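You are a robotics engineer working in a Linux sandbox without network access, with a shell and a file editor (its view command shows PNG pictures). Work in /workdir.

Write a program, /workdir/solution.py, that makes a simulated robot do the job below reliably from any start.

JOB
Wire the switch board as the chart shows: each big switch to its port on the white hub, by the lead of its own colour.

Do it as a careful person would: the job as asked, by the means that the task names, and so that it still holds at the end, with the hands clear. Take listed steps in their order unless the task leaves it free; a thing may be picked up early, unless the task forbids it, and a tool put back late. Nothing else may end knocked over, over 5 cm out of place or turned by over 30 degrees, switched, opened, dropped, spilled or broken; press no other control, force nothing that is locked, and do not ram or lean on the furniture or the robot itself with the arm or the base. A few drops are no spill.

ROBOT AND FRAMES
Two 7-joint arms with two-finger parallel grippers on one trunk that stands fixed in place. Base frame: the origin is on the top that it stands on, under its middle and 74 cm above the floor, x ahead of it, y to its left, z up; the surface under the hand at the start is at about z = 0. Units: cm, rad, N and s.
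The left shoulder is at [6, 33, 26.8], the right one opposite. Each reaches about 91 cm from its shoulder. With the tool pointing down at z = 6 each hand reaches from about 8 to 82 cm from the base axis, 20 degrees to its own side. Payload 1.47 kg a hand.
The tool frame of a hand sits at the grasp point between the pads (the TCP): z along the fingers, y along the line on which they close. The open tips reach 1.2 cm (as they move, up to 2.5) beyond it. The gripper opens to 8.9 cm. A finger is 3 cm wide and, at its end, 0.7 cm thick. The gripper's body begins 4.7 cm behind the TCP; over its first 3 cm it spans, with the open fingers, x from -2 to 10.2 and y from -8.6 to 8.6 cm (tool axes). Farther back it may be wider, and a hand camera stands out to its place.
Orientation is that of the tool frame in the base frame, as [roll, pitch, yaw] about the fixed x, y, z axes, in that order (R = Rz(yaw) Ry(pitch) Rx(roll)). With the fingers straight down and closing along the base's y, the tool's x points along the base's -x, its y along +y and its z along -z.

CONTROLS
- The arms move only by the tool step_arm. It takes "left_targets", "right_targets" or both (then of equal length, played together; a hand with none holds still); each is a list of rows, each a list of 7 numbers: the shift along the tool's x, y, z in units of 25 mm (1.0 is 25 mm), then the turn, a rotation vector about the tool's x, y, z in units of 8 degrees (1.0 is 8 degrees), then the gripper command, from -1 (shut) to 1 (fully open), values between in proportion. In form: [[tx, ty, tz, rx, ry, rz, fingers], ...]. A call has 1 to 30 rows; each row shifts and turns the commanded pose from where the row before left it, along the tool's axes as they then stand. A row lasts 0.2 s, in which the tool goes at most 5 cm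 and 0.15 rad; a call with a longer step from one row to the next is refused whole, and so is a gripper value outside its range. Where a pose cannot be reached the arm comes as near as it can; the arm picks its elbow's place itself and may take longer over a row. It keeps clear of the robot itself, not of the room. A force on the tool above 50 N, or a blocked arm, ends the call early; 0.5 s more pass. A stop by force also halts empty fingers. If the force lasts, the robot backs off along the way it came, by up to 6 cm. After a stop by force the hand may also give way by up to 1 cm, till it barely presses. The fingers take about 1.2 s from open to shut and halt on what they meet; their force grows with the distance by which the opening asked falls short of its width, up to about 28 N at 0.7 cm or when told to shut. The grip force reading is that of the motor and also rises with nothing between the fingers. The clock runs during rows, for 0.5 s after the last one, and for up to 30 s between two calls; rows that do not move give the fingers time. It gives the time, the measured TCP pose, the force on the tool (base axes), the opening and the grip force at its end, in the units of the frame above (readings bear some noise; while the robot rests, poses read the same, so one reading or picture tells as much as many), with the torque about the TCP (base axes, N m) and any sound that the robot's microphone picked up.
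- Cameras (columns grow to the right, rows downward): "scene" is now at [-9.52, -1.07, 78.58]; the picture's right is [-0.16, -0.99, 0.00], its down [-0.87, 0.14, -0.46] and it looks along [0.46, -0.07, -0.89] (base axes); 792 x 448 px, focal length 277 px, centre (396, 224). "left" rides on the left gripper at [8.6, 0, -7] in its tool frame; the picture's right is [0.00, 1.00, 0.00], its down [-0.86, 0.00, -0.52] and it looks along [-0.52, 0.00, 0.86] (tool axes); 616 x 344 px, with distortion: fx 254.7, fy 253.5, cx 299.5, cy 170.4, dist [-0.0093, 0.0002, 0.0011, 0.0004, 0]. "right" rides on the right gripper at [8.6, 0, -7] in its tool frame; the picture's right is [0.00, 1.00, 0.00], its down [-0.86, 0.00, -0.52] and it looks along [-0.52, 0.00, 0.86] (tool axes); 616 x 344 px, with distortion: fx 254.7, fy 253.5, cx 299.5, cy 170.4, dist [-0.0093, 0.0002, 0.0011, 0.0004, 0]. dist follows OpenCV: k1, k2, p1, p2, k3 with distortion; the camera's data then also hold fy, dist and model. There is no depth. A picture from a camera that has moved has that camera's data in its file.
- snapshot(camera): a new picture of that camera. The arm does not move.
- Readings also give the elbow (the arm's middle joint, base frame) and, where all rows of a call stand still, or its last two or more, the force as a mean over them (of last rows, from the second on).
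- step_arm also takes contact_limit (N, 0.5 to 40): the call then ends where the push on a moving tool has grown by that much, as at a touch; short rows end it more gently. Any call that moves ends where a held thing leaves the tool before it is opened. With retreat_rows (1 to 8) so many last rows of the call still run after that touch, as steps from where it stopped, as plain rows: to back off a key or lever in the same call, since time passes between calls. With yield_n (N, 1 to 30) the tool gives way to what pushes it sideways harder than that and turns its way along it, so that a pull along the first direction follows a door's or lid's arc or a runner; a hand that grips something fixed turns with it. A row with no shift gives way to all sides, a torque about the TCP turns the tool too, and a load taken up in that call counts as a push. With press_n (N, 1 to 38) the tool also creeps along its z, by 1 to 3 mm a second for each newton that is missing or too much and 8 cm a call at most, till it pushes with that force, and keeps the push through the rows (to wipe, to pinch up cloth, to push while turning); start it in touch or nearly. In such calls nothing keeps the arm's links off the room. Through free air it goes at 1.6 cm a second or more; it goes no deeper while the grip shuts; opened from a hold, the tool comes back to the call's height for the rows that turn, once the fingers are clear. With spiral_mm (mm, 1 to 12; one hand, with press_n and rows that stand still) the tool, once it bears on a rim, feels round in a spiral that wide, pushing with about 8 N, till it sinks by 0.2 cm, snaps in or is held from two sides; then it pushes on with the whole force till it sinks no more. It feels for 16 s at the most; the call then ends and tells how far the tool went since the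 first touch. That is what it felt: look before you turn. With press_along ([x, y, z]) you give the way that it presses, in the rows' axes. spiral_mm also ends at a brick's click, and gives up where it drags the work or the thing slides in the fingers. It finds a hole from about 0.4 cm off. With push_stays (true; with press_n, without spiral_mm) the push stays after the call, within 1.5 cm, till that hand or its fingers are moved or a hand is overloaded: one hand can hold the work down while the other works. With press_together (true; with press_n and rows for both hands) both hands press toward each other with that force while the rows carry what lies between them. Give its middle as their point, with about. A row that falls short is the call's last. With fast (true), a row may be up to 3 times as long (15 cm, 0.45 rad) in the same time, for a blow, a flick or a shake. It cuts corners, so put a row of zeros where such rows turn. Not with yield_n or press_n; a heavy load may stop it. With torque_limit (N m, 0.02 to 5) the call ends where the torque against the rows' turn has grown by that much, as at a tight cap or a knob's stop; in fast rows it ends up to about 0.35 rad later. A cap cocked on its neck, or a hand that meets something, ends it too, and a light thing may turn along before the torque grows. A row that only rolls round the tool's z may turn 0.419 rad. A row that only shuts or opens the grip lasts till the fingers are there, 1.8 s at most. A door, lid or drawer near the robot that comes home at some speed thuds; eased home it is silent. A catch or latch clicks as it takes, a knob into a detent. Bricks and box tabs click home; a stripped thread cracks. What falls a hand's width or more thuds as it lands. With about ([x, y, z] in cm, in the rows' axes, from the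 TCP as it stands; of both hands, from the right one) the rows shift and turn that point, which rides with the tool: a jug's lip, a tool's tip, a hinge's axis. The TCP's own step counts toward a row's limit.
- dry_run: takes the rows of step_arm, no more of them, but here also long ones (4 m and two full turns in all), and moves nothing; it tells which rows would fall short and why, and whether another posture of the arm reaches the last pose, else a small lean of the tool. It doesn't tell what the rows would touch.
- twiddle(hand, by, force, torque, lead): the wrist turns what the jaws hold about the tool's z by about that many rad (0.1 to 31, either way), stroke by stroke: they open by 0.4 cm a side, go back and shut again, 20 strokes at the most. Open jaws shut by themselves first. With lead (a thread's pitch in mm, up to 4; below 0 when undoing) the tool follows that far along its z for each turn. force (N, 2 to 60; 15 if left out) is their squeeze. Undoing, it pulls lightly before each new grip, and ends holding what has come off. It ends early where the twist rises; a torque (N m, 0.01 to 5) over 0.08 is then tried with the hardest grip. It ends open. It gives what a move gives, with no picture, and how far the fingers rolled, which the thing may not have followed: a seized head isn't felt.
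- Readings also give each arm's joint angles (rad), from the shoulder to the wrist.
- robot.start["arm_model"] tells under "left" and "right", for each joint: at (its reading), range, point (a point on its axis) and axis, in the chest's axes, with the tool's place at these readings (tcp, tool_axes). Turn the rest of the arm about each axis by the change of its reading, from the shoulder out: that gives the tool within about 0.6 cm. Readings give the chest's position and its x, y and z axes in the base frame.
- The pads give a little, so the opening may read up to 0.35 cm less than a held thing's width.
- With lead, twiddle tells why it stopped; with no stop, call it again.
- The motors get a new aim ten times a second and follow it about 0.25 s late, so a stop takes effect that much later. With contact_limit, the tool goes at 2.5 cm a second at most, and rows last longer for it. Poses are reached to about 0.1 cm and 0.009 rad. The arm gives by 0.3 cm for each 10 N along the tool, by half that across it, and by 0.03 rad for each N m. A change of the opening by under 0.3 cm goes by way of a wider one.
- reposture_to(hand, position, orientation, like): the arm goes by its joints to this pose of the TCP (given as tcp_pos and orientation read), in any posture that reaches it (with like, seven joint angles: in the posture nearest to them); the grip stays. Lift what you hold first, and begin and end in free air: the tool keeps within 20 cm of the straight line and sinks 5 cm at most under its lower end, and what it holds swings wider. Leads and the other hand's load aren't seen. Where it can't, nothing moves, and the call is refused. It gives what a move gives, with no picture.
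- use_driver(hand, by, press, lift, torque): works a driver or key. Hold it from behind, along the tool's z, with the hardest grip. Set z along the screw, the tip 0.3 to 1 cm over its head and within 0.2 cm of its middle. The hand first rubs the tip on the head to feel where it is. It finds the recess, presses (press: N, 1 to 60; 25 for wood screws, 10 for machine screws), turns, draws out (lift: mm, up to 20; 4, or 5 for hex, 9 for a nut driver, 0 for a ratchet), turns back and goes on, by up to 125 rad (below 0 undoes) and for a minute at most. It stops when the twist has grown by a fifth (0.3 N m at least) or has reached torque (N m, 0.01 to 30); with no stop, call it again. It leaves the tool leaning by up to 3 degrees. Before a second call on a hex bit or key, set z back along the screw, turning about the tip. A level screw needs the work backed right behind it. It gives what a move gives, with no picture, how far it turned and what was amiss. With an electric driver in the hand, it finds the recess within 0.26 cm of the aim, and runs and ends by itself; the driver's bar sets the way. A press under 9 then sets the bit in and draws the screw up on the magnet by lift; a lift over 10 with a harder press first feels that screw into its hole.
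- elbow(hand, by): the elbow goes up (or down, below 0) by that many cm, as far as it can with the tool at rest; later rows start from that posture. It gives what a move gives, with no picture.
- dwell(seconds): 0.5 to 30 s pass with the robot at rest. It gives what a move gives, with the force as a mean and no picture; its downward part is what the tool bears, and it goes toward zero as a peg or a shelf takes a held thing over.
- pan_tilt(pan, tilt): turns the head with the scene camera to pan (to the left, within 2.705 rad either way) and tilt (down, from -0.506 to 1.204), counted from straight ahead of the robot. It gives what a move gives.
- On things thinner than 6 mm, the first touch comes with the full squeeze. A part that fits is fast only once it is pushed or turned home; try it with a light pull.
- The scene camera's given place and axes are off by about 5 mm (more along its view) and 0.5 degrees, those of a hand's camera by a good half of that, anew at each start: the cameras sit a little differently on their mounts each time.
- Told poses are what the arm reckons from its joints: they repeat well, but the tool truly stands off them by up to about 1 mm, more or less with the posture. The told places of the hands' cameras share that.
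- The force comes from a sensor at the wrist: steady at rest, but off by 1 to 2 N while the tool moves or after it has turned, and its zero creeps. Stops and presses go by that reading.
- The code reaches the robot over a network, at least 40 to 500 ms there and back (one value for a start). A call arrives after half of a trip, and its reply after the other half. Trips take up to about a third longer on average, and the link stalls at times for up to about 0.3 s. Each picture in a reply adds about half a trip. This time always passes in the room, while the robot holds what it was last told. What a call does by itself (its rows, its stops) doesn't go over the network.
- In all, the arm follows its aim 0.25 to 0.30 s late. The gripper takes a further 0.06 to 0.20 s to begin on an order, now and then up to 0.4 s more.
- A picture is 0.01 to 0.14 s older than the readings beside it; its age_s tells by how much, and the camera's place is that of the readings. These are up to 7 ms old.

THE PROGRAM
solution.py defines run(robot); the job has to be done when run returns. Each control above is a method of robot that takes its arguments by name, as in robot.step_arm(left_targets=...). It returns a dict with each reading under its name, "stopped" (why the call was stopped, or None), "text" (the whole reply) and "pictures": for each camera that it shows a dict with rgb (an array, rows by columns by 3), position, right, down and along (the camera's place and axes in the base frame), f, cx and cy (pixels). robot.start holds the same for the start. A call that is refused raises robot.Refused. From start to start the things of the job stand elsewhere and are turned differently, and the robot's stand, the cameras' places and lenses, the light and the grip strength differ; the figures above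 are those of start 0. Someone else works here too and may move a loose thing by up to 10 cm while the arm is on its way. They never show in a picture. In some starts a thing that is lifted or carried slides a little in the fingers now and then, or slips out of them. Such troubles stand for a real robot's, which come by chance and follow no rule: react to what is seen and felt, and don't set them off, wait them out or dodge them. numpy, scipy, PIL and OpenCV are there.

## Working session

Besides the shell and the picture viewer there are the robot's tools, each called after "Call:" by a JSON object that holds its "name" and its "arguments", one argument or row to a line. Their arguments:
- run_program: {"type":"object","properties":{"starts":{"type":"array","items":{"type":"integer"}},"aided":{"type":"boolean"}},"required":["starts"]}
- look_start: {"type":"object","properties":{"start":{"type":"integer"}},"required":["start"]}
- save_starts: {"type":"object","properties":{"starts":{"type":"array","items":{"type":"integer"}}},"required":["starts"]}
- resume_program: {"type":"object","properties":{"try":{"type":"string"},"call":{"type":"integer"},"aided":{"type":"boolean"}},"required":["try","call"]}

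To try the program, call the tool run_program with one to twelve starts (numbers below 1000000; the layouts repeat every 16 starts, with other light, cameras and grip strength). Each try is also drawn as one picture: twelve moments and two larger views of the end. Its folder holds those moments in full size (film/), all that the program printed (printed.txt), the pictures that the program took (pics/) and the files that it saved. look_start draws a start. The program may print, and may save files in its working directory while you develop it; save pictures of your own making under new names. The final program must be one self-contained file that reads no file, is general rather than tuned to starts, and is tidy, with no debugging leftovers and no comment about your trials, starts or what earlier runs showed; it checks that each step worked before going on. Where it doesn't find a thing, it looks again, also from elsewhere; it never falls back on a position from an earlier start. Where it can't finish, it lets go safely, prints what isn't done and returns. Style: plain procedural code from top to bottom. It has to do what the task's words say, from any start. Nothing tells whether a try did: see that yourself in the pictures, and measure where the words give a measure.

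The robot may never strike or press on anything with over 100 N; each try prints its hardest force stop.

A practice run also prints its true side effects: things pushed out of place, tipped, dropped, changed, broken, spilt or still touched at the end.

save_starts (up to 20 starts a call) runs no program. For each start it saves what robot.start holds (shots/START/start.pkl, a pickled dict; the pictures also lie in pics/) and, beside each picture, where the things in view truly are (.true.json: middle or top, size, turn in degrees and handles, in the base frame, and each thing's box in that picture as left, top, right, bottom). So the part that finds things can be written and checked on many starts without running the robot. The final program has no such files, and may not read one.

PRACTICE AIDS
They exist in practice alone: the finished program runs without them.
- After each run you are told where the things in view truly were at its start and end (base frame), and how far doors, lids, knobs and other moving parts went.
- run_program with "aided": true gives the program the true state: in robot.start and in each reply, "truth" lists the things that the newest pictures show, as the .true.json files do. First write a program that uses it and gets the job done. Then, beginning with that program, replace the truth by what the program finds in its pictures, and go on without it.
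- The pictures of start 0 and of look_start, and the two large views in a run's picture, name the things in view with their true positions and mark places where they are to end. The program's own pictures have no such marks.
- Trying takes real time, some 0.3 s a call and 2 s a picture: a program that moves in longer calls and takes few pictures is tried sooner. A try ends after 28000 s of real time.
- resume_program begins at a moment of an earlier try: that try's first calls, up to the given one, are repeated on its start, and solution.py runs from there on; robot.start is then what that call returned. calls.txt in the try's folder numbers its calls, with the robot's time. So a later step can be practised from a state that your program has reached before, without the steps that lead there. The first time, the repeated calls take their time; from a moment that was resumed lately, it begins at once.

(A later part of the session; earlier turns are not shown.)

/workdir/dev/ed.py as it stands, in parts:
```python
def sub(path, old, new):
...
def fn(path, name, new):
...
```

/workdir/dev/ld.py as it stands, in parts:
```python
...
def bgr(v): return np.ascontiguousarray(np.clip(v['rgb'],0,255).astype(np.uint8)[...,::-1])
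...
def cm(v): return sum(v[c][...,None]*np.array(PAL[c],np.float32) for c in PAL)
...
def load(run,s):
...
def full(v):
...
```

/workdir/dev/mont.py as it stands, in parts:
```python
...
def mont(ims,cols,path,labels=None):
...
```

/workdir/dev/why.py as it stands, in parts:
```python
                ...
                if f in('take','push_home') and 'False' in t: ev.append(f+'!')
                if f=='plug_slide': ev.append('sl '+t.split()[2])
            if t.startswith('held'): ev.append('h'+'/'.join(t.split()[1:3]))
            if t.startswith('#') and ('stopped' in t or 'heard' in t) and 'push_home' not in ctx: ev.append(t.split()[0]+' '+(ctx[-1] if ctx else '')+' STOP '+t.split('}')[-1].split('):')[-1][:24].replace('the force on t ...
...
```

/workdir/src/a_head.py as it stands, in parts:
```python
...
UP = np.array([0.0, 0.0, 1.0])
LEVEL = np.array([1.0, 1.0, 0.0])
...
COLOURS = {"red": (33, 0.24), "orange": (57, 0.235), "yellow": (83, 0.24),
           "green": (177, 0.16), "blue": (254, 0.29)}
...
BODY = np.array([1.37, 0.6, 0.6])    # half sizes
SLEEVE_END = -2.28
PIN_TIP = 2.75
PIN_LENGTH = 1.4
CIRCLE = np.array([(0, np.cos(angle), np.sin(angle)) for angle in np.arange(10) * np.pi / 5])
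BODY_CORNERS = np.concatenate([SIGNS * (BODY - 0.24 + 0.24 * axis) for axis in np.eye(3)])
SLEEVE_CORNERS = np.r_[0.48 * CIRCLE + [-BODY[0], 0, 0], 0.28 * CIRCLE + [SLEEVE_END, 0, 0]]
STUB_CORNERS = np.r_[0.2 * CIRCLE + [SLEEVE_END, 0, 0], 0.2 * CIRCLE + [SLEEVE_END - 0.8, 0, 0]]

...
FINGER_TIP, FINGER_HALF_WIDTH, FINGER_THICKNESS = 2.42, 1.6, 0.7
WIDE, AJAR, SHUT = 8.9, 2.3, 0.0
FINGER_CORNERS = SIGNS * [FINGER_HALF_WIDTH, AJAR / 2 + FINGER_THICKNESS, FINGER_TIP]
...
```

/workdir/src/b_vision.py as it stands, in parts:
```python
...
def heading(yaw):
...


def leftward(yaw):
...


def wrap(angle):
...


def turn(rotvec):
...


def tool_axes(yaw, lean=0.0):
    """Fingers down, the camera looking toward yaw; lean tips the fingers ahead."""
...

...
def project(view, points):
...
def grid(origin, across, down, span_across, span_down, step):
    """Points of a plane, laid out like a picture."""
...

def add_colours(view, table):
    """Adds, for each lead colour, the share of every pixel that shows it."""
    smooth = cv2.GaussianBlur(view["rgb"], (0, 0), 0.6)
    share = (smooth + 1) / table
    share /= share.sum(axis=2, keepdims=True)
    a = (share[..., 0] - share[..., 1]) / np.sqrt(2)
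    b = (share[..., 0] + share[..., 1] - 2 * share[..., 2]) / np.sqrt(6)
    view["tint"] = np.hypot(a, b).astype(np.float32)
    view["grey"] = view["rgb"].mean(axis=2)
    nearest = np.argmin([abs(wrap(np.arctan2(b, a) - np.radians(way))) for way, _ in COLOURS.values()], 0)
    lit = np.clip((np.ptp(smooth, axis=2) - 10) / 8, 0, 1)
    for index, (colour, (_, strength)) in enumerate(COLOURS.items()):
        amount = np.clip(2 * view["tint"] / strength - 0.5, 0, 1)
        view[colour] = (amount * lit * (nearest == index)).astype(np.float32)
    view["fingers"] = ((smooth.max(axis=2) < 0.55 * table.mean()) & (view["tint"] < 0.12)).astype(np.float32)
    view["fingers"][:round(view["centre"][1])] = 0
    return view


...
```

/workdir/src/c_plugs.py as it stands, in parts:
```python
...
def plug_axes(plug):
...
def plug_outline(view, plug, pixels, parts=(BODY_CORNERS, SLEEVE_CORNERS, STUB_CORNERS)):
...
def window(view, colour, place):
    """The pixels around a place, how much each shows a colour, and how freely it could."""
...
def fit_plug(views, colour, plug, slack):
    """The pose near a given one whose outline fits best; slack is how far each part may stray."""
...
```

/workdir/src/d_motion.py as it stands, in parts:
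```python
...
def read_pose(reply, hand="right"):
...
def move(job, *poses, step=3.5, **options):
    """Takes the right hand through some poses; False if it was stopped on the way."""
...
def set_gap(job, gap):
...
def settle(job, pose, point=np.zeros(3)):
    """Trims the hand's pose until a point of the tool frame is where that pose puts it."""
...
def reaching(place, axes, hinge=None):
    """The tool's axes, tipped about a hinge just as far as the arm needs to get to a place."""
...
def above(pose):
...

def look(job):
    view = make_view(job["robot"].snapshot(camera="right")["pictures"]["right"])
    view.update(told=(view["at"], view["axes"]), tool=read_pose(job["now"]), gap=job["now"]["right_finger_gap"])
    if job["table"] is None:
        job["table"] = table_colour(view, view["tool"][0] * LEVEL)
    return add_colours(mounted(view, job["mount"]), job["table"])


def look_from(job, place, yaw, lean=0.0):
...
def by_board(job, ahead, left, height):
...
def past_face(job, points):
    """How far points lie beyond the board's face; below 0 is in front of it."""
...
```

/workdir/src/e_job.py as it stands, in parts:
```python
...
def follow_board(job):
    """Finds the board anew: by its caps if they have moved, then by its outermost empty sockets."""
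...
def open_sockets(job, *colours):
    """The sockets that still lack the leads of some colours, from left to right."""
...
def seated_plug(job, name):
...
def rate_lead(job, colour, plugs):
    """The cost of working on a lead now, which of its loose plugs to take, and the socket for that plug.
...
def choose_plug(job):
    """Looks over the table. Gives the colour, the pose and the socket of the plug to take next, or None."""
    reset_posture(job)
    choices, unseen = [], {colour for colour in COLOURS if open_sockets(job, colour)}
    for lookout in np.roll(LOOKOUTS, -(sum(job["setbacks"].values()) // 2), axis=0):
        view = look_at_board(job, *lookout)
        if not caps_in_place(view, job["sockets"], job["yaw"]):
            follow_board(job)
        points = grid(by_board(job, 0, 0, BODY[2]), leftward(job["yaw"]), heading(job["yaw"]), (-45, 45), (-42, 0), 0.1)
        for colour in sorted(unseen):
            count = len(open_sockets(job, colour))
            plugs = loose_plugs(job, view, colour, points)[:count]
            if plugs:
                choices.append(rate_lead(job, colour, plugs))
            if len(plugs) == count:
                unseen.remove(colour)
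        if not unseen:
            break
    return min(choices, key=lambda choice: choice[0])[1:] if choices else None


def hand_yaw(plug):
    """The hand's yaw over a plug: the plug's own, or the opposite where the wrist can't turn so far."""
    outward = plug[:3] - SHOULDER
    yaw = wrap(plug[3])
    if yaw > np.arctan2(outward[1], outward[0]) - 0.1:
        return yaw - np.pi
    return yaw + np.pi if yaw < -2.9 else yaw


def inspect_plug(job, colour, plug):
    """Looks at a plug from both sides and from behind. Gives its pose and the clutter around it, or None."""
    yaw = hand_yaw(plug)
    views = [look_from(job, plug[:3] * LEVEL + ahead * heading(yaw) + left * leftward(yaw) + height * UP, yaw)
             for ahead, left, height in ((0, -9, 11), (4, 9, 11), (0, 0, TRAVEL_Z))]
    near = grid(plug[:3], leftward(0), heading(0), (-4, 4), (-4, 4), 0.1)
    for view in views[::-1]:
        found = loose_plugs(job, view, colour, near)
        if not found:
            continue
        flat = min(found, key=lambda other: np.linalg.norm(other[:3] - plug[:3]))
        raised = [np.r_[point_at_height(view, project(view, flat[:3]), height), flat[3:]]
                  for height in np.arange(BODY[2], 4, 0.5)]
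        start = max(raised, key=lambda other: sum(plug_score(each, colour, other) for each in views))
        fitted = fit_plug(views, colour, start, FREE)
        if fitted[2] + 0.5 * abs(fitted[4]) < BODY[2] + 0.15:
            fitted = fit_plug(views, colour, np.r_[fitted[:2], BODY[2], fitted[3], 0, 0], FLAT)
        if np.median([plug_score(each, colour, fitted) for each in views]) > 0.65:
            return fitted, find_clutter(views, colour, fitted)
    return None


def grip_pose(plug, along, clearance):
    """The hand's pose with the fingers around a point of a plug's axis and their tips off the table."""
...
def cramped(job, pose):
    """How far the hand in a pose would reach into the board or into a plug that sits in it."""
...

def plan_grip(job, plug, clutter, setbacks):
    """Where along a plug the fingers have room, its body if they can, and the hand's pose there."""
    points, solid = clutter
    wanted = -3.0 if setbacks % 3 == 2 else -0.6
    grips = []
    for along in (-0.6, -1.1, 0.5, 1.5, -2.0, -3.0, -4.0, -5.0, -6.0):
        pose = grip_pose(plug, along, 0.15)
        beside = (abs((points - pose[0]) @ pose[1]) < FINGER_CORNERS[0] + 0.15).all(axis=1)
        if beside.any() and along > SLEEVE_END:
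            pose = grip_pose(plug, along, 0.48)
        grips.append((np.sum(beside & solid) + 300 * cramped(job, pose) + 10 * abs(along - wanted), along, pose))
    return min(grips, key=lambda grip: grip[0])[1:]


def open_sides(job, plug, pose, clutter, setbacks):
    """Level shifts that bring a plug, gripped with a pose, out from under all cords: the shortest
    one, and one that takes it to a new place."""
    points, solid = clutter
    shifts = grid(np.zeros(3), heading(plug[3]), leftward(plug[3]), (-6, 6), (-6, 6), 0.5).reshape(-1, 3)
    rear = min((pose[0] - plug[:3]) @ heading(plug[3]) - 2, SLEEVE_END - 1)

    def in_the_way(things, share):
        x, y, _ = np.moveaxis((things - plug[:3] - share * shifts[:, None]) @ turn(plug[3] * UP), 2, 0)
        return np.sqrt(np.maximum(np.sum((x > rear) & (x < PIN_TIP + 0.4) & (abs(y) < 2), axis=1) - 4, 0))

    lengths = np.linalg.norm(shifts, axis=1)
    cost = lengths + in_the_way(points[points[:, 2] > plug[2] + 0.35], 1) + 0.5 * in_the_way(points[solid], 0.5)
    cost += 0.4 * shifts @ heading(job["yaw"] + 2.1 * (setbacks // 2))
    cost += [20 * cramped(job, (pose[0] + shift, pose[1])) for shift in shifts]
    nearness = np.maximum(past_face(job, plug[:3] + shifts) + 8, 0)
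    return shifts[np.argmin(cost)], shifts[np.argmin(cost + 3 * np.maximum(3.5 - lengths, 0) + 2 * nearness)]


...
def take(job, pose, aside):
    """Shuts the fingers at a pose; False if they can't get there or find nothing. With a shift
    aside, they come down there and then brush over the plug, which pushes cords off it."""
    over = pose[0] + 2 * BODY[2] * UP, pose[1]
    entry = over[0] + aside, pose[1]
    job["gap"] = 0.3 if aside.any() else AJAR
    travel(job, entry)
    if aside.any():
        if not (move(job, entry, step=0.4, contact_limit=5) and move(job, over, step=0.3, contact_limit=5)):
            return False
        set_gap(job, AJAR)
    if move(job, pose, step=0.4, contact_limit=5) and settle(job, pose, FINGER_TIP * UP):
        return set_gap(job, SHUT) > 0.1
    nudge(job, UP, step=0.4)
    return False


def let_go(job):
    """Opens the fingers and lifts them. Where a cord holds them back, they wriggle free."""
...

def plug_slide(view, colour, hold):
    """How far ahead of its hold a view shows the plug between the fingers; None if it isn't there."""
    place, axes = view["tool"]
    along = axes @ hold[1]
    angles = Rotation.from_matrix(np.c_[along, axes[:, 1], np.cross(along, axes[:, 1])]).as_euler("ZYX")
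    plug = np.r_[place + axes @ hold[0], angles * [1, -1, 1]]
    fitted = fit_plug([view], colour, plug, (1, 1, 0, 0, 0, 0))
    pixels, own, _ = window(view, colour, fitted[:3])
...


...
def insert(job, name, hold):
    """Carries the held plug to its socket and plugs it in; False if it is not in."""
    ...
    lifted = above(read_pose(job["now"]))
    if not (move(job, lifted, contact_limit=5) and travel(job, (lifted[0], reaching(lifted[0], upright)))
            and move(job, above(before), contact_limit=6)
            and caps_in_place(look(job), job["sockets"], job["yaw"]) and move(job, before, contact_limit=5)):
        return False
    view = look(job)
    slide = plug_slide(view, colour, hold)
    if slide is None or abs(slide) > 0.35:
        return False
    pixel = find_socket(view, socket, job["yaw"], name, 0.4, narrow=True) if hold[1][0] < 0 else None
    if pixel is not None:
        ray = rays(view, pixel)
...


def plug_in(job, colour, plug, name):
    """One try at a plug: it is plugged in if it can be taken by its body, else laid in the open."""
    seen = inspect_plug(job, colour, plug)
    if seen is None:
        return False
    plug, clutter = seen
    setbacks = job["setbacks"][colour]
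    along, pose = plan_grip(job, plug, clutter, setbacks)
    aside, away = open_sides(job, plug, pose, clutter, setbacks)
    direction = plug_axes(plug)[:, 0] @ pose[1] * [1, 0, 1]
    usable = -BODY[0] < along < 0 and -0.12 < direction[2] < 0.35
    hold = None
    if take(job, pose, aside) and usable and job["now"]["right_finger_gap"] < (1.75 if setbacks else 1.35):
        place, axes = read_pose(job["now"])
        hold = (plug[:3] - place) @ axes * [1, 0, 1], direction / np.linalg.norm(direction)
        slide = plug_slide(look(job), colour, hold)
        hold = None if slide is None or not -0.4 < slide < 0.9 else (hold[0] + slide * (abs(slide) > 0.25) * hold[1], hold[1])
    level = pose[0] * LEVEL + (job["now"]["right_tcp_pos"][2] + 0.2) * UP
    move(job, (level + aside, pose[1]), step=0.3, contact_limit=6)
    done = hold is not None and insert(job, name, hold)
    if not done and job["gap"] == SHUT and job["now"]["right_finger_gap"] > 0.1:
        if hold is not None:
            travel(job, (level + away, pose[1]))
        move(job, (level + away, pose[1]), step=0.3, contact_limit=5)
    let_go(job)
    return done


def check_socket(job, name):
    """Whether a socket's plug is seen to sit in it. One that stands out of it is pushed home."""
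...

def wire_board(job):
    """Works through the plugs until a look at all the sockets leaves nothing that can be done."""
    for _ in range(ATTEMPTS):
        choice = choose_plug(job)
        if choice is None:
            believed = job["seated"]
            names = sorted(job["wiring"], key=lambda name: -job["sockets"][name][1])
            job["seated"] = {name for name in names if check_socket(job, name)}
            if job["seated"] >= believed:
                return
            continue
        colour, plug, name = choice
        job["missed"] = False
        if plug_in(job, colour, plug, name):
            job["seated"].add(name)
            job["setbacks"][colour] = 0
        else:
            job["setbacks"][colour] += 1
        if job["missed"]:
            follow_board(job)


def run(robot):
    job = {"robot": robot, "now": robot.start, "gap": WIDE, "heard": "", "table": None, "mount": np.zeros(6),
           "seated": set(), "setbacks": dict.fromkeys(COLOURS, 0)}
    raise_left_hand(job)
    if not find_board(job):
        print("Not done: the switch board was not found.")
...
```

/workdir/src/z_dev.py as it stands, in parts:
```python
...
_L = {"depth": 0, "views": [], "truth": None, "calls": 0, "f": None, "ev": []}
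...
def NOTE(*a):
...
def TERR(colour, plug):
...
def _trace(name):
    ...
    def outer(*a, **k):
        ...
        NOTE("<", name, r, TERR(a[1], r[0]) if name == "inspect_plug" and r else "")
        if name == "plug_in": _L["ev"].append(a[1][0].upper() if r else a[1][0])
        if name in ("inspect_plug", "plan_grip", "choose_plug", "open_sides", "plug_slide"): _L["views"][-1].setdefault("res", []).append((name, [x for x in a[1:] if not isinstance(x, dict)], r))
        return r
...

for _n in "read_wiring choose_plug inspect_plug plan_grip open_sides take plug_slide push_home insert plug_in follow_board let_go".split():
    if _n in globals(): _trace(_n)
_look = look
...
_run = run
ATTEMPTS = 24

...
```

View /workdir/v/a.png

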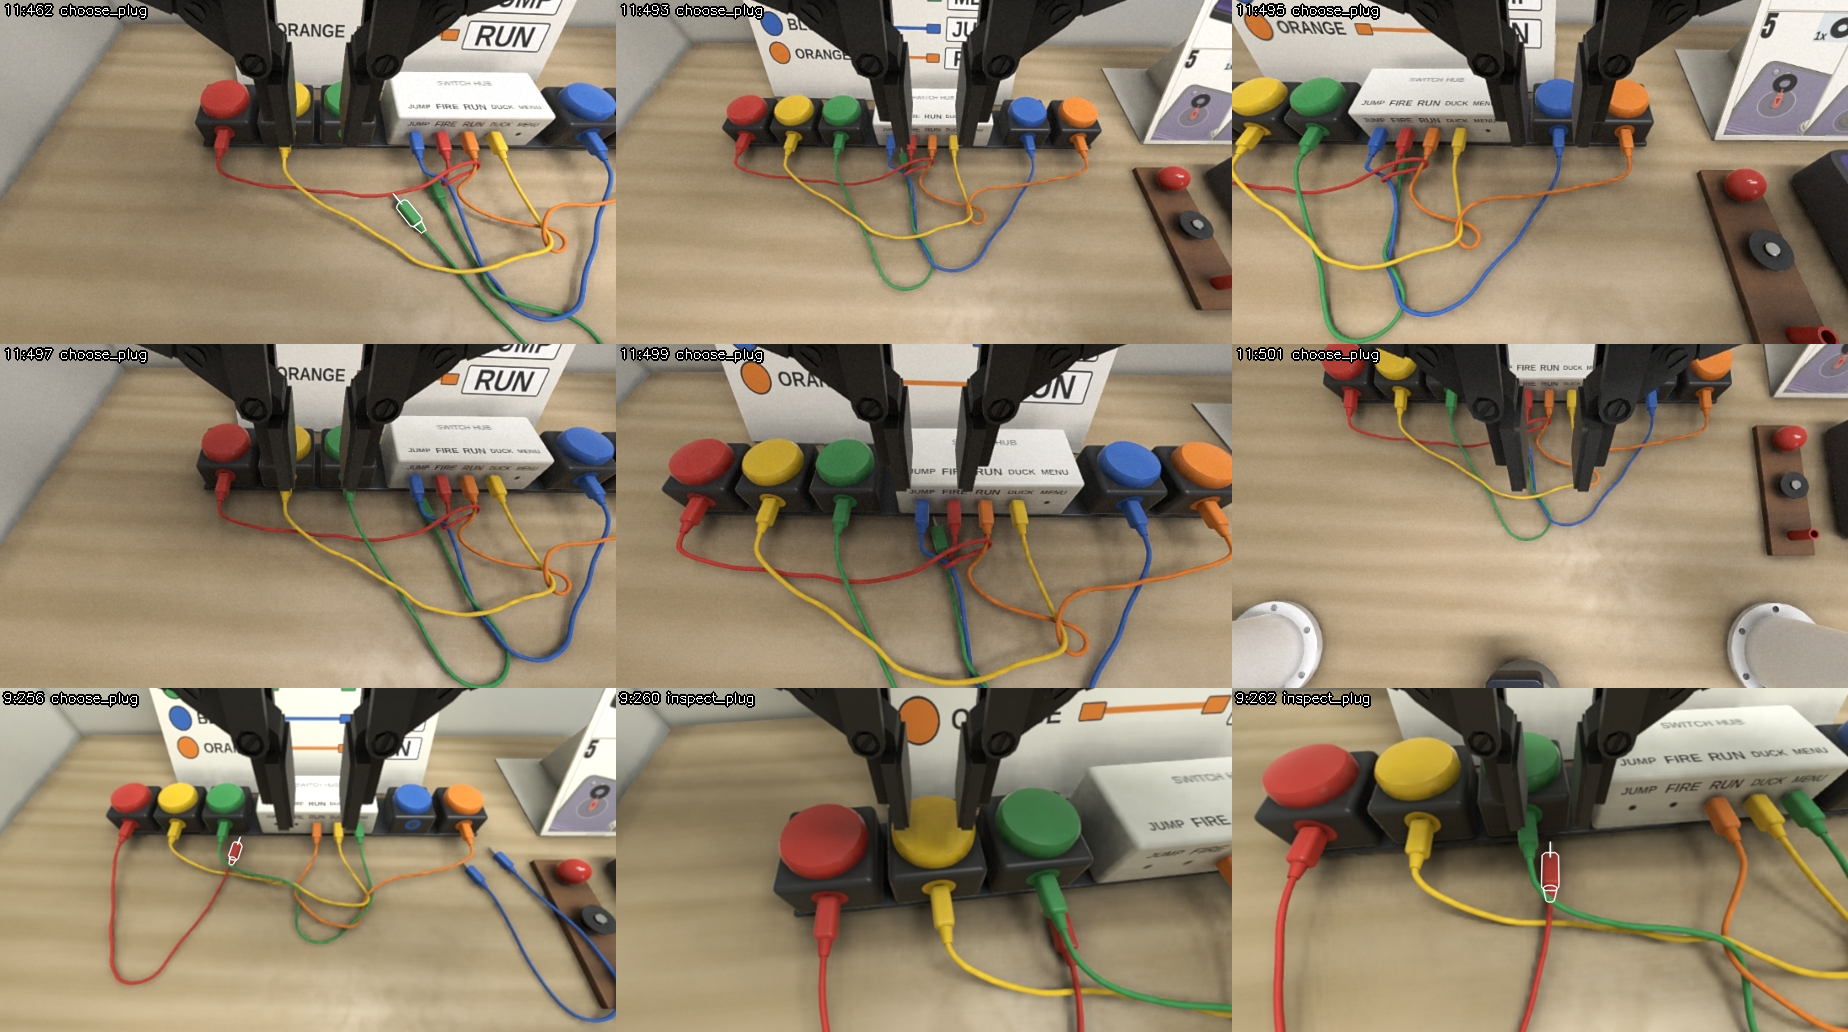

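```bash
cd /workdir && cat > dev/t17.py <<'E'
exec(open('dev/ld.py').read())
ims=[];lb=[]
for v in load(14,2):
    for nm,ar,r in v.get('res',[]):
        if nm=='plug_slide' and ar[0]=='green':
            full(v);a=bgr(v)[140:280,230:370];b=cm(v).clip(0,255).astype(np.uint8)[140:280,230:370]
            ims.append(cv2.resize(np.vstack([np.clip(a*2.,0,255).astype(np.uint8),b]),None,fx=2,fy=2));lb.append(f"{v['n']} {r}"[:10]);print(v['n'],r,v['rgb'][195:215,295:305].mean((0,1)),v['rgb'][195:215,295:305].std((0,1)),v['job']['table'])
mont(ims,7,'v/a.png',lb)
E
python3 dev/t17.py
```

```text
86 None [13.8   27.385 13.71 ] [ 6.02  16.032  8.259] [109.844  95.352  73.875]
371 None [15.105 34.675 17.39 ] [ 7.498 18.954 10.511] [109.844  95.352  73.875]
413 -0.16922660941429887 [20.665 39.11  20.995] [ 9.808 21.984 12.098] [109.844  95.352  73.875]
420 -0.2229834001234808 [27.65 46.98 26.85] [ 6.671 20.106 10.531] [109.844  95.352  73.875]
443 None [13.79  26.955 13.02 ] [ 6.311 15.776  8.07 ] [109.844  95.352  73.875]
465 0.12065465521826697 [11.785 25.685 12.695] [ 5.775 15.501  8.154] [109.844  95.352  73.875]
472 0.11234193056672104 [28.66 45.9  26.45] [11.374 15.355  8.7  ] [109.844  95.352  73.875]
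```

View /workdir/v/a.png

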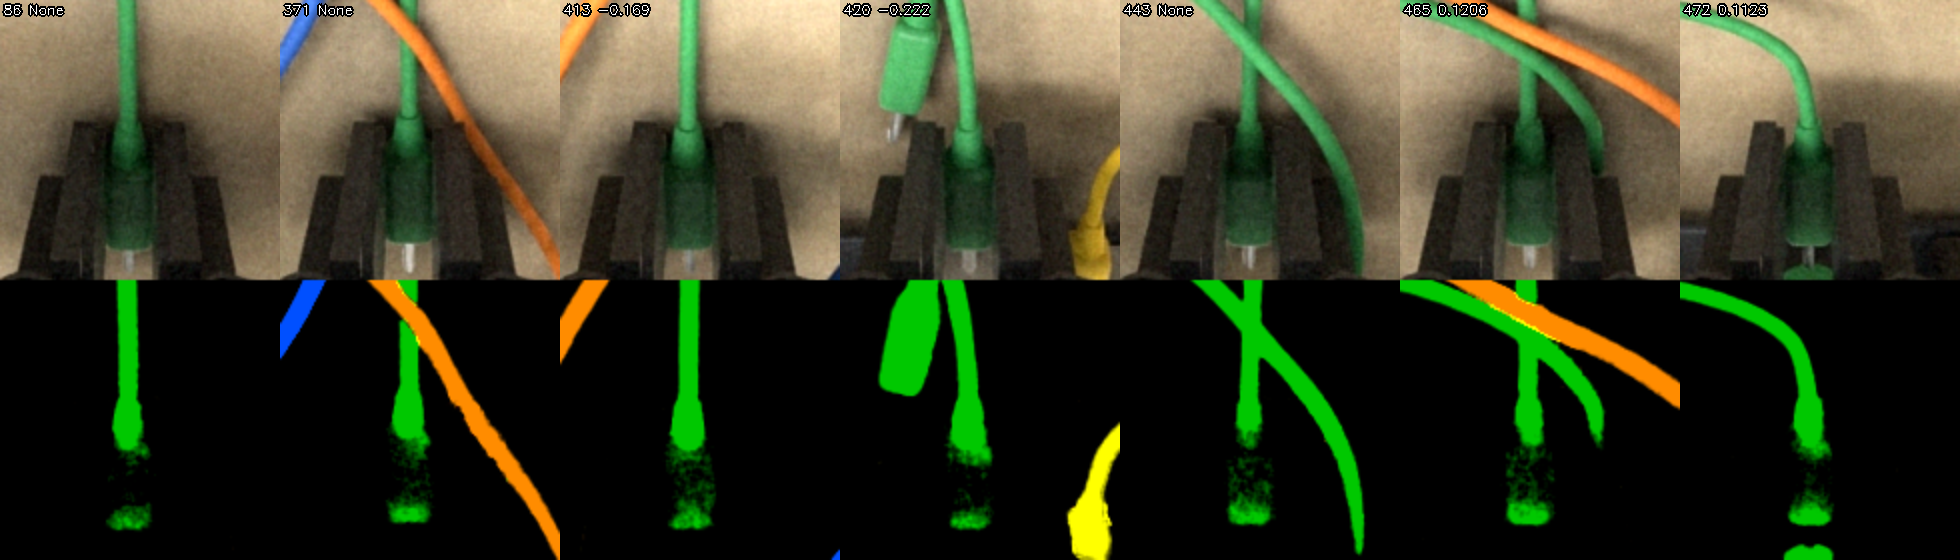

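```bash
cd /workdir && python3 - <<'E'
import json,glob
for s in range(16):
    f=glob.glob(f'shots/{s}/**/*scene*.true.json',recursive=True)
    if not f: print(s,'none');continue
    T=json.load(open(f[0]));T=T['things'] if isinstance(T,dict) else T
    P=[t['centre'] for t in T if 'plug' in t['name']]
    print(s,'plugs y %.0f..%.0f'%(min(p[1] for p in P),max(p[1] for p in P)),'; '.join(f"{t['name'][:14]} {[round(x) for x in t.get('centre',t.get('top'))]} {[round(x) for x in t['size']]} {t.get('yaw')}" for t in T if not any(w in t['name'] for w in ('plug','lead','switch','hub','chart','port','socket')) and abs(t.get('centre',t.get('top'))[1])<62 and 0<t.get('centre',t.get('top'))[0]<58 and t.get('centre',t.get('top'))[2]>0))
E
```

```text
0 plugs y -25..26 ball top [40, -36, 3] [4, 4, 3] 90.0
1 plugs y -15..24 
2 plugs y -24..25 
3 plugs y -23..30 
4 plugs y -23..29 
5 plugs y -22..27 
6 plugs y -16..34 
7 plugs y -20..33 
8 plugs y -25..28 
9 plugs y -29..19 
10 plugs y -24..28 
11 plugs y -24..27 
12 plugs y -24..24 
13 plugs y -26..25 
14 plugs y -17..28 
15 plugs y -25..28 
```

```bash
cd /workdir && python3 - <<'E'
import json,glob,cv2,sys
sys.path.insert(0,'dev')
from mont import mont
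ims=[]
for s in range(16):
    f=glob.glob(f'shots/{s}/**/*scene.png',recursive=True)[0]
    ims.append(cv2.resize(cv2.imread(f)[70:290,190:590],None,fx=1.2,fy=1.2,interpolation=cv2.INTER_CUBIC))
mont(ims,4,'v/a.png',[str(i) for i in range(16)])
T=json.load(open(glob.glob(f'shots/9/**/*scene*.true.json',recursive=True)[0]));T=T['things'] if isinstance(T,dict) else T
print([(t['name'],t.get('centre'),t.get('size')) for t in T if 'plug' not in t['name']])
E
```

```text
[('yellow lead', [21.0, 14.3, 0.3], None), ('red lead', [30.2, 18.2, 0.3], None), ('orange lead', [27.1, 1.7, 0.3], None), ('green lead', [25.9, -16.7, 0.3], None), ('blue lead', [30.5, -30.8, 0.7], None), ('switch board', [51.0, 1.0, 3.1], [56.0, 8.0, 6.2])]
```

View /workdir/v/a.png

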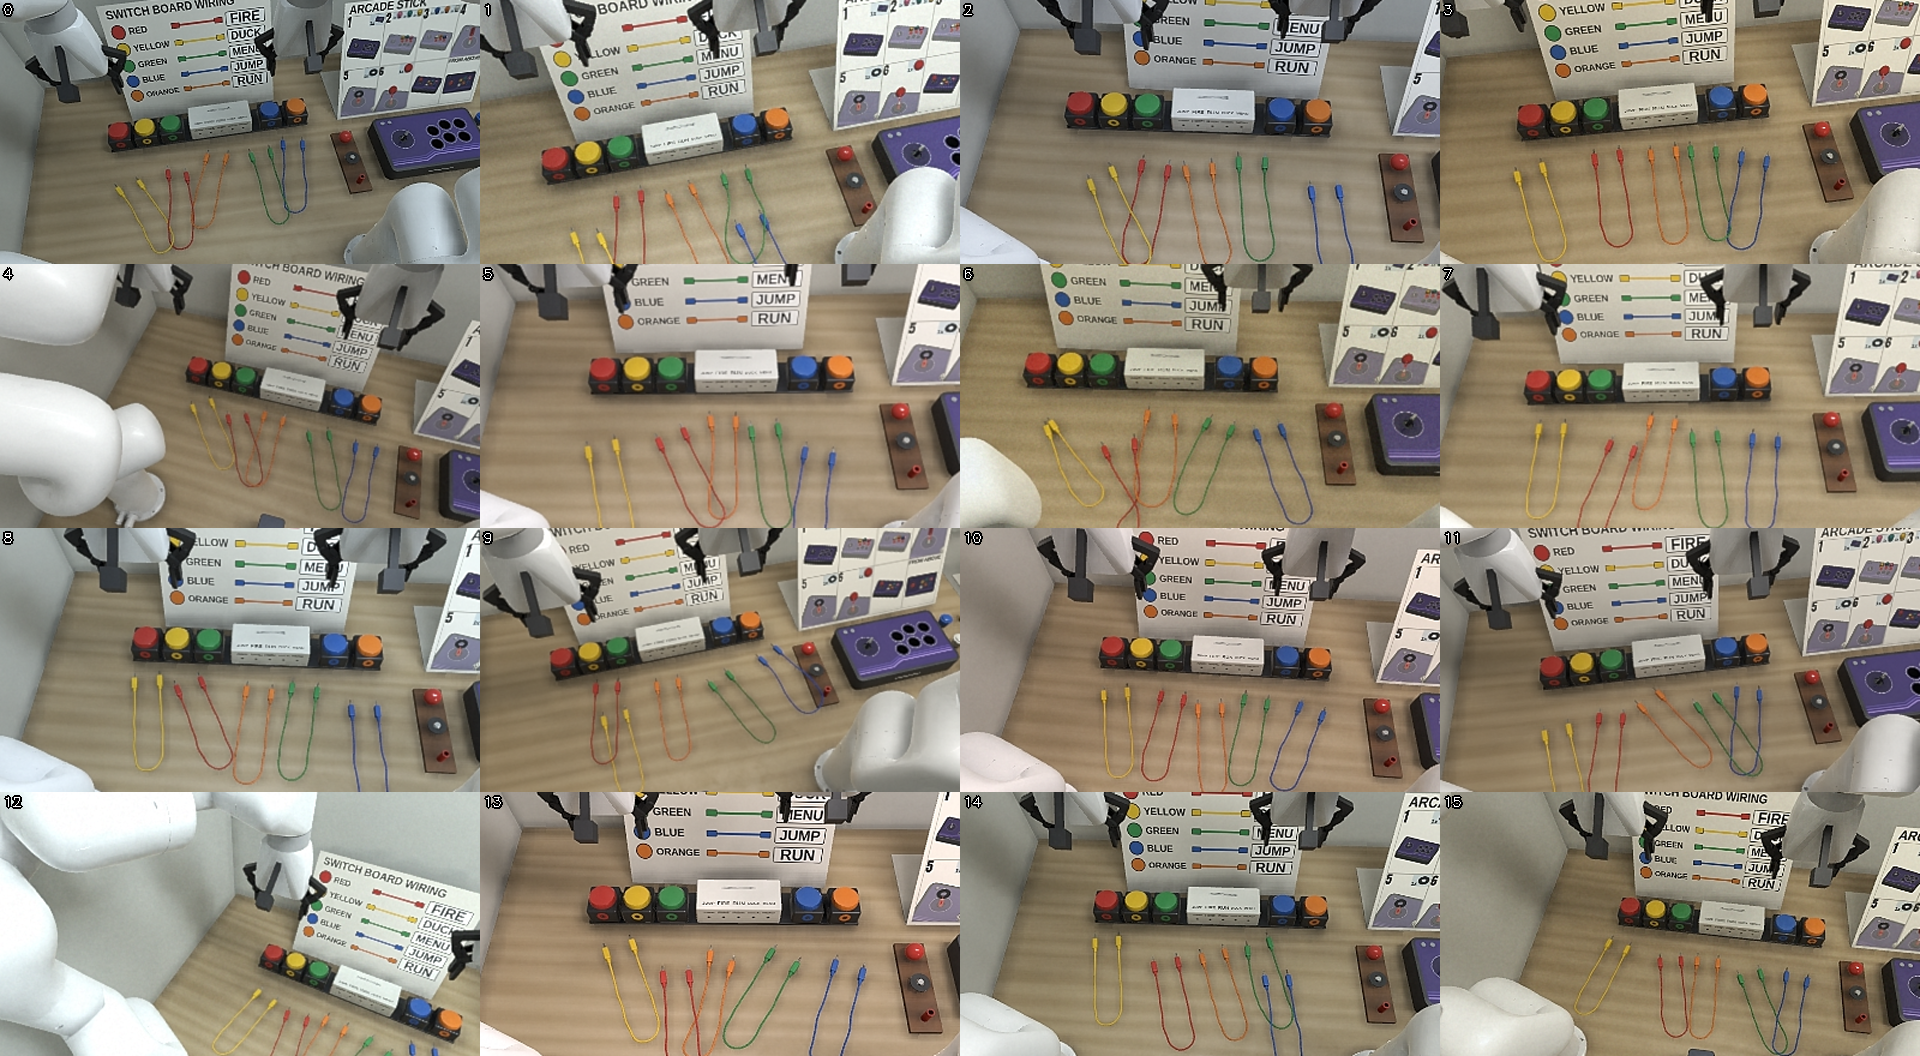

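```bash
cd /workdir && cp -r src src_014 && cat > /tmp/e2.py <<'E'
exec(open('dev/ed.py').read())
sub('b','''def add_colours(view, table):
    """Adds, for each lead colour, the share of every pixel that shows it."""
    smooth = cv2.GaussianBlur(view["rgb"], (0, 0), 0.6)''','''def add_colours(view, table, blur=0.6):
    """Adds, for each lead colour, the share of every pixel that shows it. More blur sees into deeper shade."""
    smooth = cv2.GaussianBlur(view["rgb"], (0, 0), blur)''')
sub('b','lit = np.clip((np.ptp(smooth, axis=2) - 10) / 8, 0, 1)','lit = np.clip((blur * np.ptp(smooth, axis=2) - 6) / 4.8, 0, 1)')
sub('d','def look(job):','def look(job, blur=0.6):')
sub('d','job["mount"]), job["table"])','job["mount"]), job["table"], blur)')
sub('z','''def look(job):
    v = _look(job);''','''def look(job, *a, **k):
    v = _look(job, *a, **k);''')
sub('z','follow_board let_go"','follow_board let_go pull_cord"')
sub('z','"open_sides", "plug_slide"):','"open_sides", "plug_slide", "take"):')
sub('z','''        if name == "plug_in":''','''        if name == "pull_cord": _L["ev"].append("~")
        if name == "plug_in":''')
sub('z','ATTEMPTS = 24','ATTEMPTS = 32')
fn('c','find_clutter','''
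def find_pieces(views, level):
    """Points over a level grid and, for each colour, at which of them the views agree on that colour."""
    points = level.reshape(-1, 3) + np.arange(CORD_RADIUS, 4.5, 0.2)[:, None, None] * UP
    shown, hidden = dict.fromkeys(COLOURS, 0), 0
    for view in views:
        pixels = project(view, points).astype(np.float32)
        hidden += cv2.remap(view["fingers"], pixels, None, cv2.INTER_NEAREST, borderValue=1)
        for name in COLOURS:
            shown[name] += 1 * (cv2.remap(cv2.erode(view[name], None), pixels, None, cv2.INTER_LINEAR) > 0.4)
    return points.reshape(-1, *level.shape), {
        name: ((count >= 2) & (count + hidden >= len(views))).reshape(-1, *level.shape[:2])
        for name, count in shown.items()}


def find_clutter(views, colour, plug):
    """Points around a plug that other pieces of leads fill, and whether each piece is thicker than a cord."""
    views = [{**view, colour: view[colour].copy()} for view in views]
    for view in views:
        pixels = window(view, colour, plug[:3])[0]
        cols, rows = pixels[plug_outline(view, plug, pixels) < 2].astype(int).T
        view[colour][rows, cols] = 0
    level = grid(plug[:3] * LEVEL, heading(plug[3]), leftward(plug[3]), (-9, 9), (-8, 8), 0.15)
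    points, pieces = find_pieces(views, level)
    along, across, _ = np.moveaxis((points - plug[:3]) @ plug_axes(plug), -1, 0)
    pieces[colour] &= (along > SLEEVE_END) | (abs(across) > 0.3 - 0.25 * along)
    filled = np.any(list(pieces.values()), axis=0)
    solid = np.any([ndimage.binary_opening(piece, np.ones((2, 5, 5))) for piece in pieces.values()], axis=0)
    return points[filled], solid[filled]


def find_cord(views, colour, start):
    """Stretches of a cord that lie on the table. For each: a pose like a plug's that points along
    the cord toward a start, how far that is, and how much else lies where the fingers would go."""
    step = 0.2
    level = grid(start * LEVEL, heading(0), leftward(0), (-26, 14), (-20, 20), step)
    points, pieces = find_pieces(views, level)
    filled = np.any(list(pieces.values()), axis=(0, 1))
    toll = step * np.select([pieces[colour].any(axis=0), ndimage.binary_dilation(filled)], [1, 1.5], 10)
    ways = 10 * np.linalg.norm(level - start * LEVEL, axis=2)
    for _ in range(len(level)):
        ways = np.minimum(ways, ndimage.minimum_filter(ways, 3) + toll)
    cord, ways, others = points[0][pieces[colour][0]], ways[pieces[colour][0]], level[filled]
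    stretches = []
    for place, way in zip(cord[::2], ways[::2]):
        near = np.linalg.norm(cord - place, axis=1) < FINGER_HALF_WIDTH
        middle = cord[near].mean(axis=0)
        spread, axes = np.linalg.eigh((cord[near] - middle).T @ (cord[near] - middle) / near.sum())
        if spread[2] > 0.6 and spread[1] < 0.06:
            dx, dy, _ = axes[:, 2] * np.sign((start - middle) @ axes[:, 2])
            along, across, _ = abs((others - middle) @ turn(np.arctan2(dy, dx) * UP)).T
            crowd = np.sum((along < 2) & (across > 0.6) & (across < 2)) * step ** 2
            stretches.append((np.r_[middle, np.arctan2(dy, dx), 0, 0], way - ways.min(), crowd))
    return stretches
''')
sub('a','''PIN_LENGTH = 1.4
''','''PIN_LENGTH = 1.4
CORD_RADIUS = 0.2
''')
sub('a','np.r_[0.2 * CIRCLE + [SLEEVE_END, 0, 0], 0.2 * CIRCLE + [SLEEVE_END - 0.8, 0, 0]]','np.concatenate([CORD_RADIUS * CIRCLE + [SLEEVE_END - back, 0, 0] for back in (0, 0.8)])')
fn('d','travel','''
def travel(job, pose, **options):
    """Takes the hand over a pose at travel height, turning it the way round that the wrist allows."""
    poses = [above(read_pose(job["now"])), above(pose)]
    yaws = [wrap(np.arctan2(-axes[1, 0], -axes[0, 0]) + 1.2) - 1.2 for _, axes in poses]
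    if np.ptp(yaws) > 2:
        middle = (poses[0][0] + poses[1][0]) / 2
        poses.insert(1, (middle, reaching(middle, tool_axes(np.mean(yaws)))))
    return move(job, *poses, **options)


def carry(job, pose):
    """Travels with a lead in the hand; False if a cord holds it back."""
    return travel(job, pose, contact_limit=4.5) and np.linalg.norm(job["now"]["right_wrist_force"]) < 4
''')
open('src/d_motion.py','a').write('''

def out_of_the_open(job, points):
    """How far points lie outside the free part of the table in front of the board."""
    offsets = (points - by_board(job, -18, 0, 0)) @ turn(job["yaw"] * UP)
    return np.maximum(abs(offsets[..., :2]) - [10, 20], 0).sum(axis=-1)
''')
sub('e','yaw > np.arctan2(outward[1], outward[0]) - 0.1','yaw > np.arctan2(outward[1], outward[0]) + 0.1')
fn('e','plan_grip','''
def plan_grip(job, plug, clutter, setbacks):
    """Where along a plug the fingers have room, its body if they can, and the hand's pose there; or None.

    At first, cords in the way are expected to yield. With each setback they count for more."""
    points, solid = clutter
    weights = np.maximum(solid, (points[:, 2] > 3 * CORD_RADIUS) * (setbacks % 3) / 4)
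    grips = []
    for along in (-0.6, -1.1, 0.5, 1.5, -2.0, -3.0, -4.0):
        pose = grip_pose(plug, along, 0.22)
        beside = (abs((points - pose[0]) @ pose[1]) < FINGER_CORNERS[0] + 0.15).all(axis=1)
        if beside.any() and along > SLEEVE_END:
            pose = grip_pose(plug, along, 0.48)
        grips.append((weights @ beside + 300 * cramped(job, pose) + 10 * abs(along + 0.6), along, pose))
    cost, along, pose = min(grips, key=lambda grip: grip[0])
    return (along, pose) if cost < (50, 50, 20, 300, 300, 0)[setbacks % 6] else None
''')
sub('e','''    nearness = np.maximum(past_face(job, plug[:3] + shifts) + 8, 0)
    return shifts[np.argmin(cost)], shifts[np.argmin(cost + 3 * np.maximum(3.5 - lengths, 0) + 2 * nearness)]''','''    unchanged = 3 * np.maximum(3.5 - lengths, 0) + 2 * out_of_the_open(job, plug[:3] + shifts)
    return shifts[np.argmin(cost)], shifts[np.argmin(cost + unchanged)]''')
sub('e','''    if move(job, pose, step=0.4, contact_limit=5) and settle(job, pose, FINGER_TIP * UP):
        return set_gap(job, SHUT) > 0.1
''','''    if not move(job, pose, step=0.4, contact_limit=5):
        pose = pose[0] + np.clip(job["now"]["right_tcp_pos"][2] + 0.15 - pose[0][2], 0, 0.35) * UP, pose[1]
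    if job["now"]["right_tcp_pos"][2] < pose[0][2] + 0.2 and settle(job, pose, FINGER_TIP * UP):
        return set_gap(job, SHUT) > 0.1
''')
sub('e','''def plug_slide(''','''def pull_cord(job, colour, plug):
    """Draws a plug that is hidden or hemmed in out by a free stretch of its cord."""
    middle = (plug[:3] + by_board(job, -20, 0, 0)) / 2 * [1, 0, 0] + plug[:3] * [0, 1, 0] + 15 * UP
    views = [look_from(job, middle + left * leftward(job["yaw"]) + ahead * heading(job["yaw"]), job["yaw"])
             for ahead, left in ((-4, -8), (5, 8), (0, 0))]
    wanted = (9, 15)[job["setbacks"][colour] // 3 % 2]
    grips = []
    for stretch, way, crowd in find_cord(views, colour, plug[:3]):
        pose, pull = grip_pose(stretch, 0, 0.08), (stretch[:3] - plug[:3]) * LEVEL
        pull *= 7 / np.linalg.norm(pull)
        cost = abs(way - wanted) + 15 * crowd + 100 * cramped(job, pose) + out_of_the_open(job, pose[0] + pull)
        grips.append((cost, pose, pull))
    if grips:
        _, pose, pull = min(grips, key=lambda grip: grip[0])
        if take(job, pose, np.zeros(3)):
            move(job, (pose[0] + 0.6 * UP, pose[1]), (pose[0] + pull + UP, pose[1]), step=0.3, contact_limit=4.5)
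        let_go(job)


def plug_slide(''')
sub('e','''    if not (move(job, lifted, contact_limit=5) and travel(job, (lifted[0], reaching(lifted[0], upright)))
            and move(job, above(before), contact_limit=6)
            and caps_in_place''','''    if not (carry(job, (lifted[0], reaching(lifted[0], upright))) and carry(job, before)
            and caps_in_place''')
sub('e','''    view = look(job)
    slide = plug_slide(view, colour, hold)
    if slide is None or abs(slide) > 0.35:
        return False
''','''    view = look(job)
    hold = check_hold(job, view, colour, hold)
    if hold is None:
        return False
    tip = hold[0] + PIN_TIP * hold[1]
''')
fn('e','plug_slide','''
def check_hold(job, view, colour, hold):
    """The hold as a view shows it; None if the plug has left the fingers or has slid too far in them."""
    view = add_colours(dict(view), job["table"], blur=1.5)
    place, axes = view["tool"]
    along = axes @ hold[1]
    angles = Rotation.from_matrix(np.c_[along, axes[:, 1], np.cross(along, axes[:, 1])]).as_euler("ZYX")
    plug = np.r_[place + axes @ hold[0], angles * [1, -1, 1]]
    fitted = fit_plug([view], colour, plug, (1, 1, 0, 0, 0, 0))
    pixels, own, _ = window(view, colour, fitted[:3])
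    shown = np.mean(own[plug_outline(view, fitted, pixels, [BODY_CORNERS]) < 0] > 0.2)
    slide = (fitted[:3] - plug[:3]) @ along
    NOTE('held', shown, view["gap"], slide, plug, TERR(colour, plug))
    if shown < 0.4 or view["gap"] < 2 * BODY[1] - 0.15 or not -0.55 < slide < 0.9:
        return None
    return hold[0] + slide * (abs(slide) > 0.25) * hold[1], hold[1]
''')
sub('d','def look(job, blur=0.6):','def look(job):')
sub('d','job["mount"]), job["table"], blur)','job["mount"]), job["table"])')
fn('e','plug_in','''
def plug_in(job, colour, plug, name):
    """One try at a plug: it is plugged in if it can be taken by its body, else brought into the open."""
    setbacks = job["setbacks"][colour]
    seen = inspect_plug(job, colour, plug)
    grip = seen and plan_grip(job, *seen, setbacks)
    if grip is None:
        if seen or setbacks:
            pull_cord(job, colour, plug)
        return False
    (plug, clutter), (along, pose) = seen, grip
    aside, away = open_sides(job, plug, pose, clutter, setbacks)
    if not take(job, pose, aside):
        let_go(job)
        return False
    place, axes = read_pose(job["now"])
    direction = plug_axes(plug)[:, 0] @ pose[1] * [1, 0, 1]
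    hold = (plug[:3] - place) @ axes * [1, 0, 1], direction / np.linalg.norm(direction)
    usable = -BODY[0] < along < 0 and -0.12 < direction[2] < 0.35 and job["now"]["right_finger_gap"] < 1.35
    hold = check_hold(job, look(job), colour, hold) if usable else None
    move(job, (place + aside + 0.2 * UP, axes), step=0.3, contact_limit=5)
    done = hold is not None and insert(job, name, hold)
    if not done:
        if hold is not None:
            carry(job, (place + away, axes))
        move(job, (place + away + 0.2 * UP, axes), step=0.3, contact_limit=4.5)
    let_go(job)
    return done
''')
sub('e','''                choices.append(rate_lead(job, colour, plugs))
''','''                choices.append(rate_lead(job, colour, plugs))
                job["last_seen"][colour] = max(plugs, key=lambda plug: np.linalg.norm(plug - choices[-1][2]))
''')
fn('e','wire_board','''
def wire_board(job):
    """Works through the plugs until a look at all the sockets shows that each has its own."""
    for _ in range(ATTEMPTS):
        choice = choose_plug(job)
        if choice is None:
            believed = job["seated"]
            names = sorted(job["wiring"], key=lambda name: -job["sockets"][name][1])
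            job["seated"] = {name for name in names if check_socket(job, name)}
            missing = open_sockets(job, *COLOURS)
            if not missing:
                return
            colour = job["wiring"][missing[0]]
            if missing[0] not in believed:
                pull_cord(job, colour, job["last_seen"].get(colour, seated_plug(job, missing[0])))
                job["setbacks"][colour] += 3
            continue
        colour, plug, name = choice
        job["missed"] = False
        if plug_in(job, colour, plug, name):
            job["seated"].add(name)
            job["setbacks"][colour] = 0
        else:
            job["setbacks"][colour] += 1
        if job["missed"]:
            follow_board(job)
''')
sub('e','''"seated": set(), "setbacks"''','''"seated": set(), "last_seen": {}, "setbacks"''')
s=open('src/z_dev.py').read().replace('plug_slide','check_hold');open('src/z_dev.py','w').write(s)
s=open('dev/why.py').read().replace("if f=='plug_slide': ev.append('sl '+t.split()[2])","if f=='pull_cord': ev.append('PULL')").replace("t.split()[1:3]","t.split()[1:4]");open('dev/why.py','w').write(s)
E
python3 /tmp/e2.py && ./mk.sh && cat > dev/t18.py <<'E'
exec(open('dev/ld.py').read())
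ims=[]
for run,s,ns,col,pl in [(14,11,(495,497,499),'green',[34.8,.15,.6]),(14,9,(258,260,262),'red',[44,10.1,.6])]:
    V=load(run,s);vs=[full(min(V,key=lambda v:abs(v['n']-n))) for n in ns];t=time.time()
    S=find_cord(vs,col,np.array(pl));print(time.time()-t,len(S))
    im=cv2.resize(bgr(vs[1]),None,fx=1.5,fy=1.5)
    for st,way,cr in S[::3]:
        print(st[[0,1,3]].round(1),round(way,1),round(cr,2),end='; ')
        a,b=(project(vs[1],[st[:3],st[:3]+heading(st[3])])*1.5).astype(int).tolist();cv2.line(im,a,b,(255,255,255) if cr<.05 else (0,0,0))
    ims.append(np.ascontiguousarray(im[::-1,::-1]))
mont(ims,2,'v/a.png',['',''])
E
python3 dev/t18.py
```

```text
1226 solution.pyTraceback (most recent call last):
  File "/workdir/dev/t18.py", line 5, in <module>
    S=find_cord(vs,col,np.array(pl));print(time.time()-t,len(S))
  File "src/c_plugs.py", line 143, in find_cord
    points, pieces = find_pieces(views, level)
                     ~~~~~~~~~~~^^^^^^^^^^^^^^
  File "src/c_plugs.py", line 114, in find_pieces
    hidden += cv2.remap(view["fingers"], pixels, None, cv2.INTER_NEAREST, borderValue=1)
              ~~~~~~~~~^^^^^^^^^^^^^^^^^^^^^^^^^^^^^^^^^^^^^^^^^^^^^^^^^^^^^^^^^^^^^^^^^
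cv2.error: OpenCV(4.12.0) /io/opencv/modules/imgproc/src/imgwarp.cpp:1713: error: (-215:Assertion failed) dst.cols < SHRT_MAX && dst.rows < SHRT_MAX && src.cols < SHRT_MAX && src.rows < SHRT_MAX in function 'remap'
```

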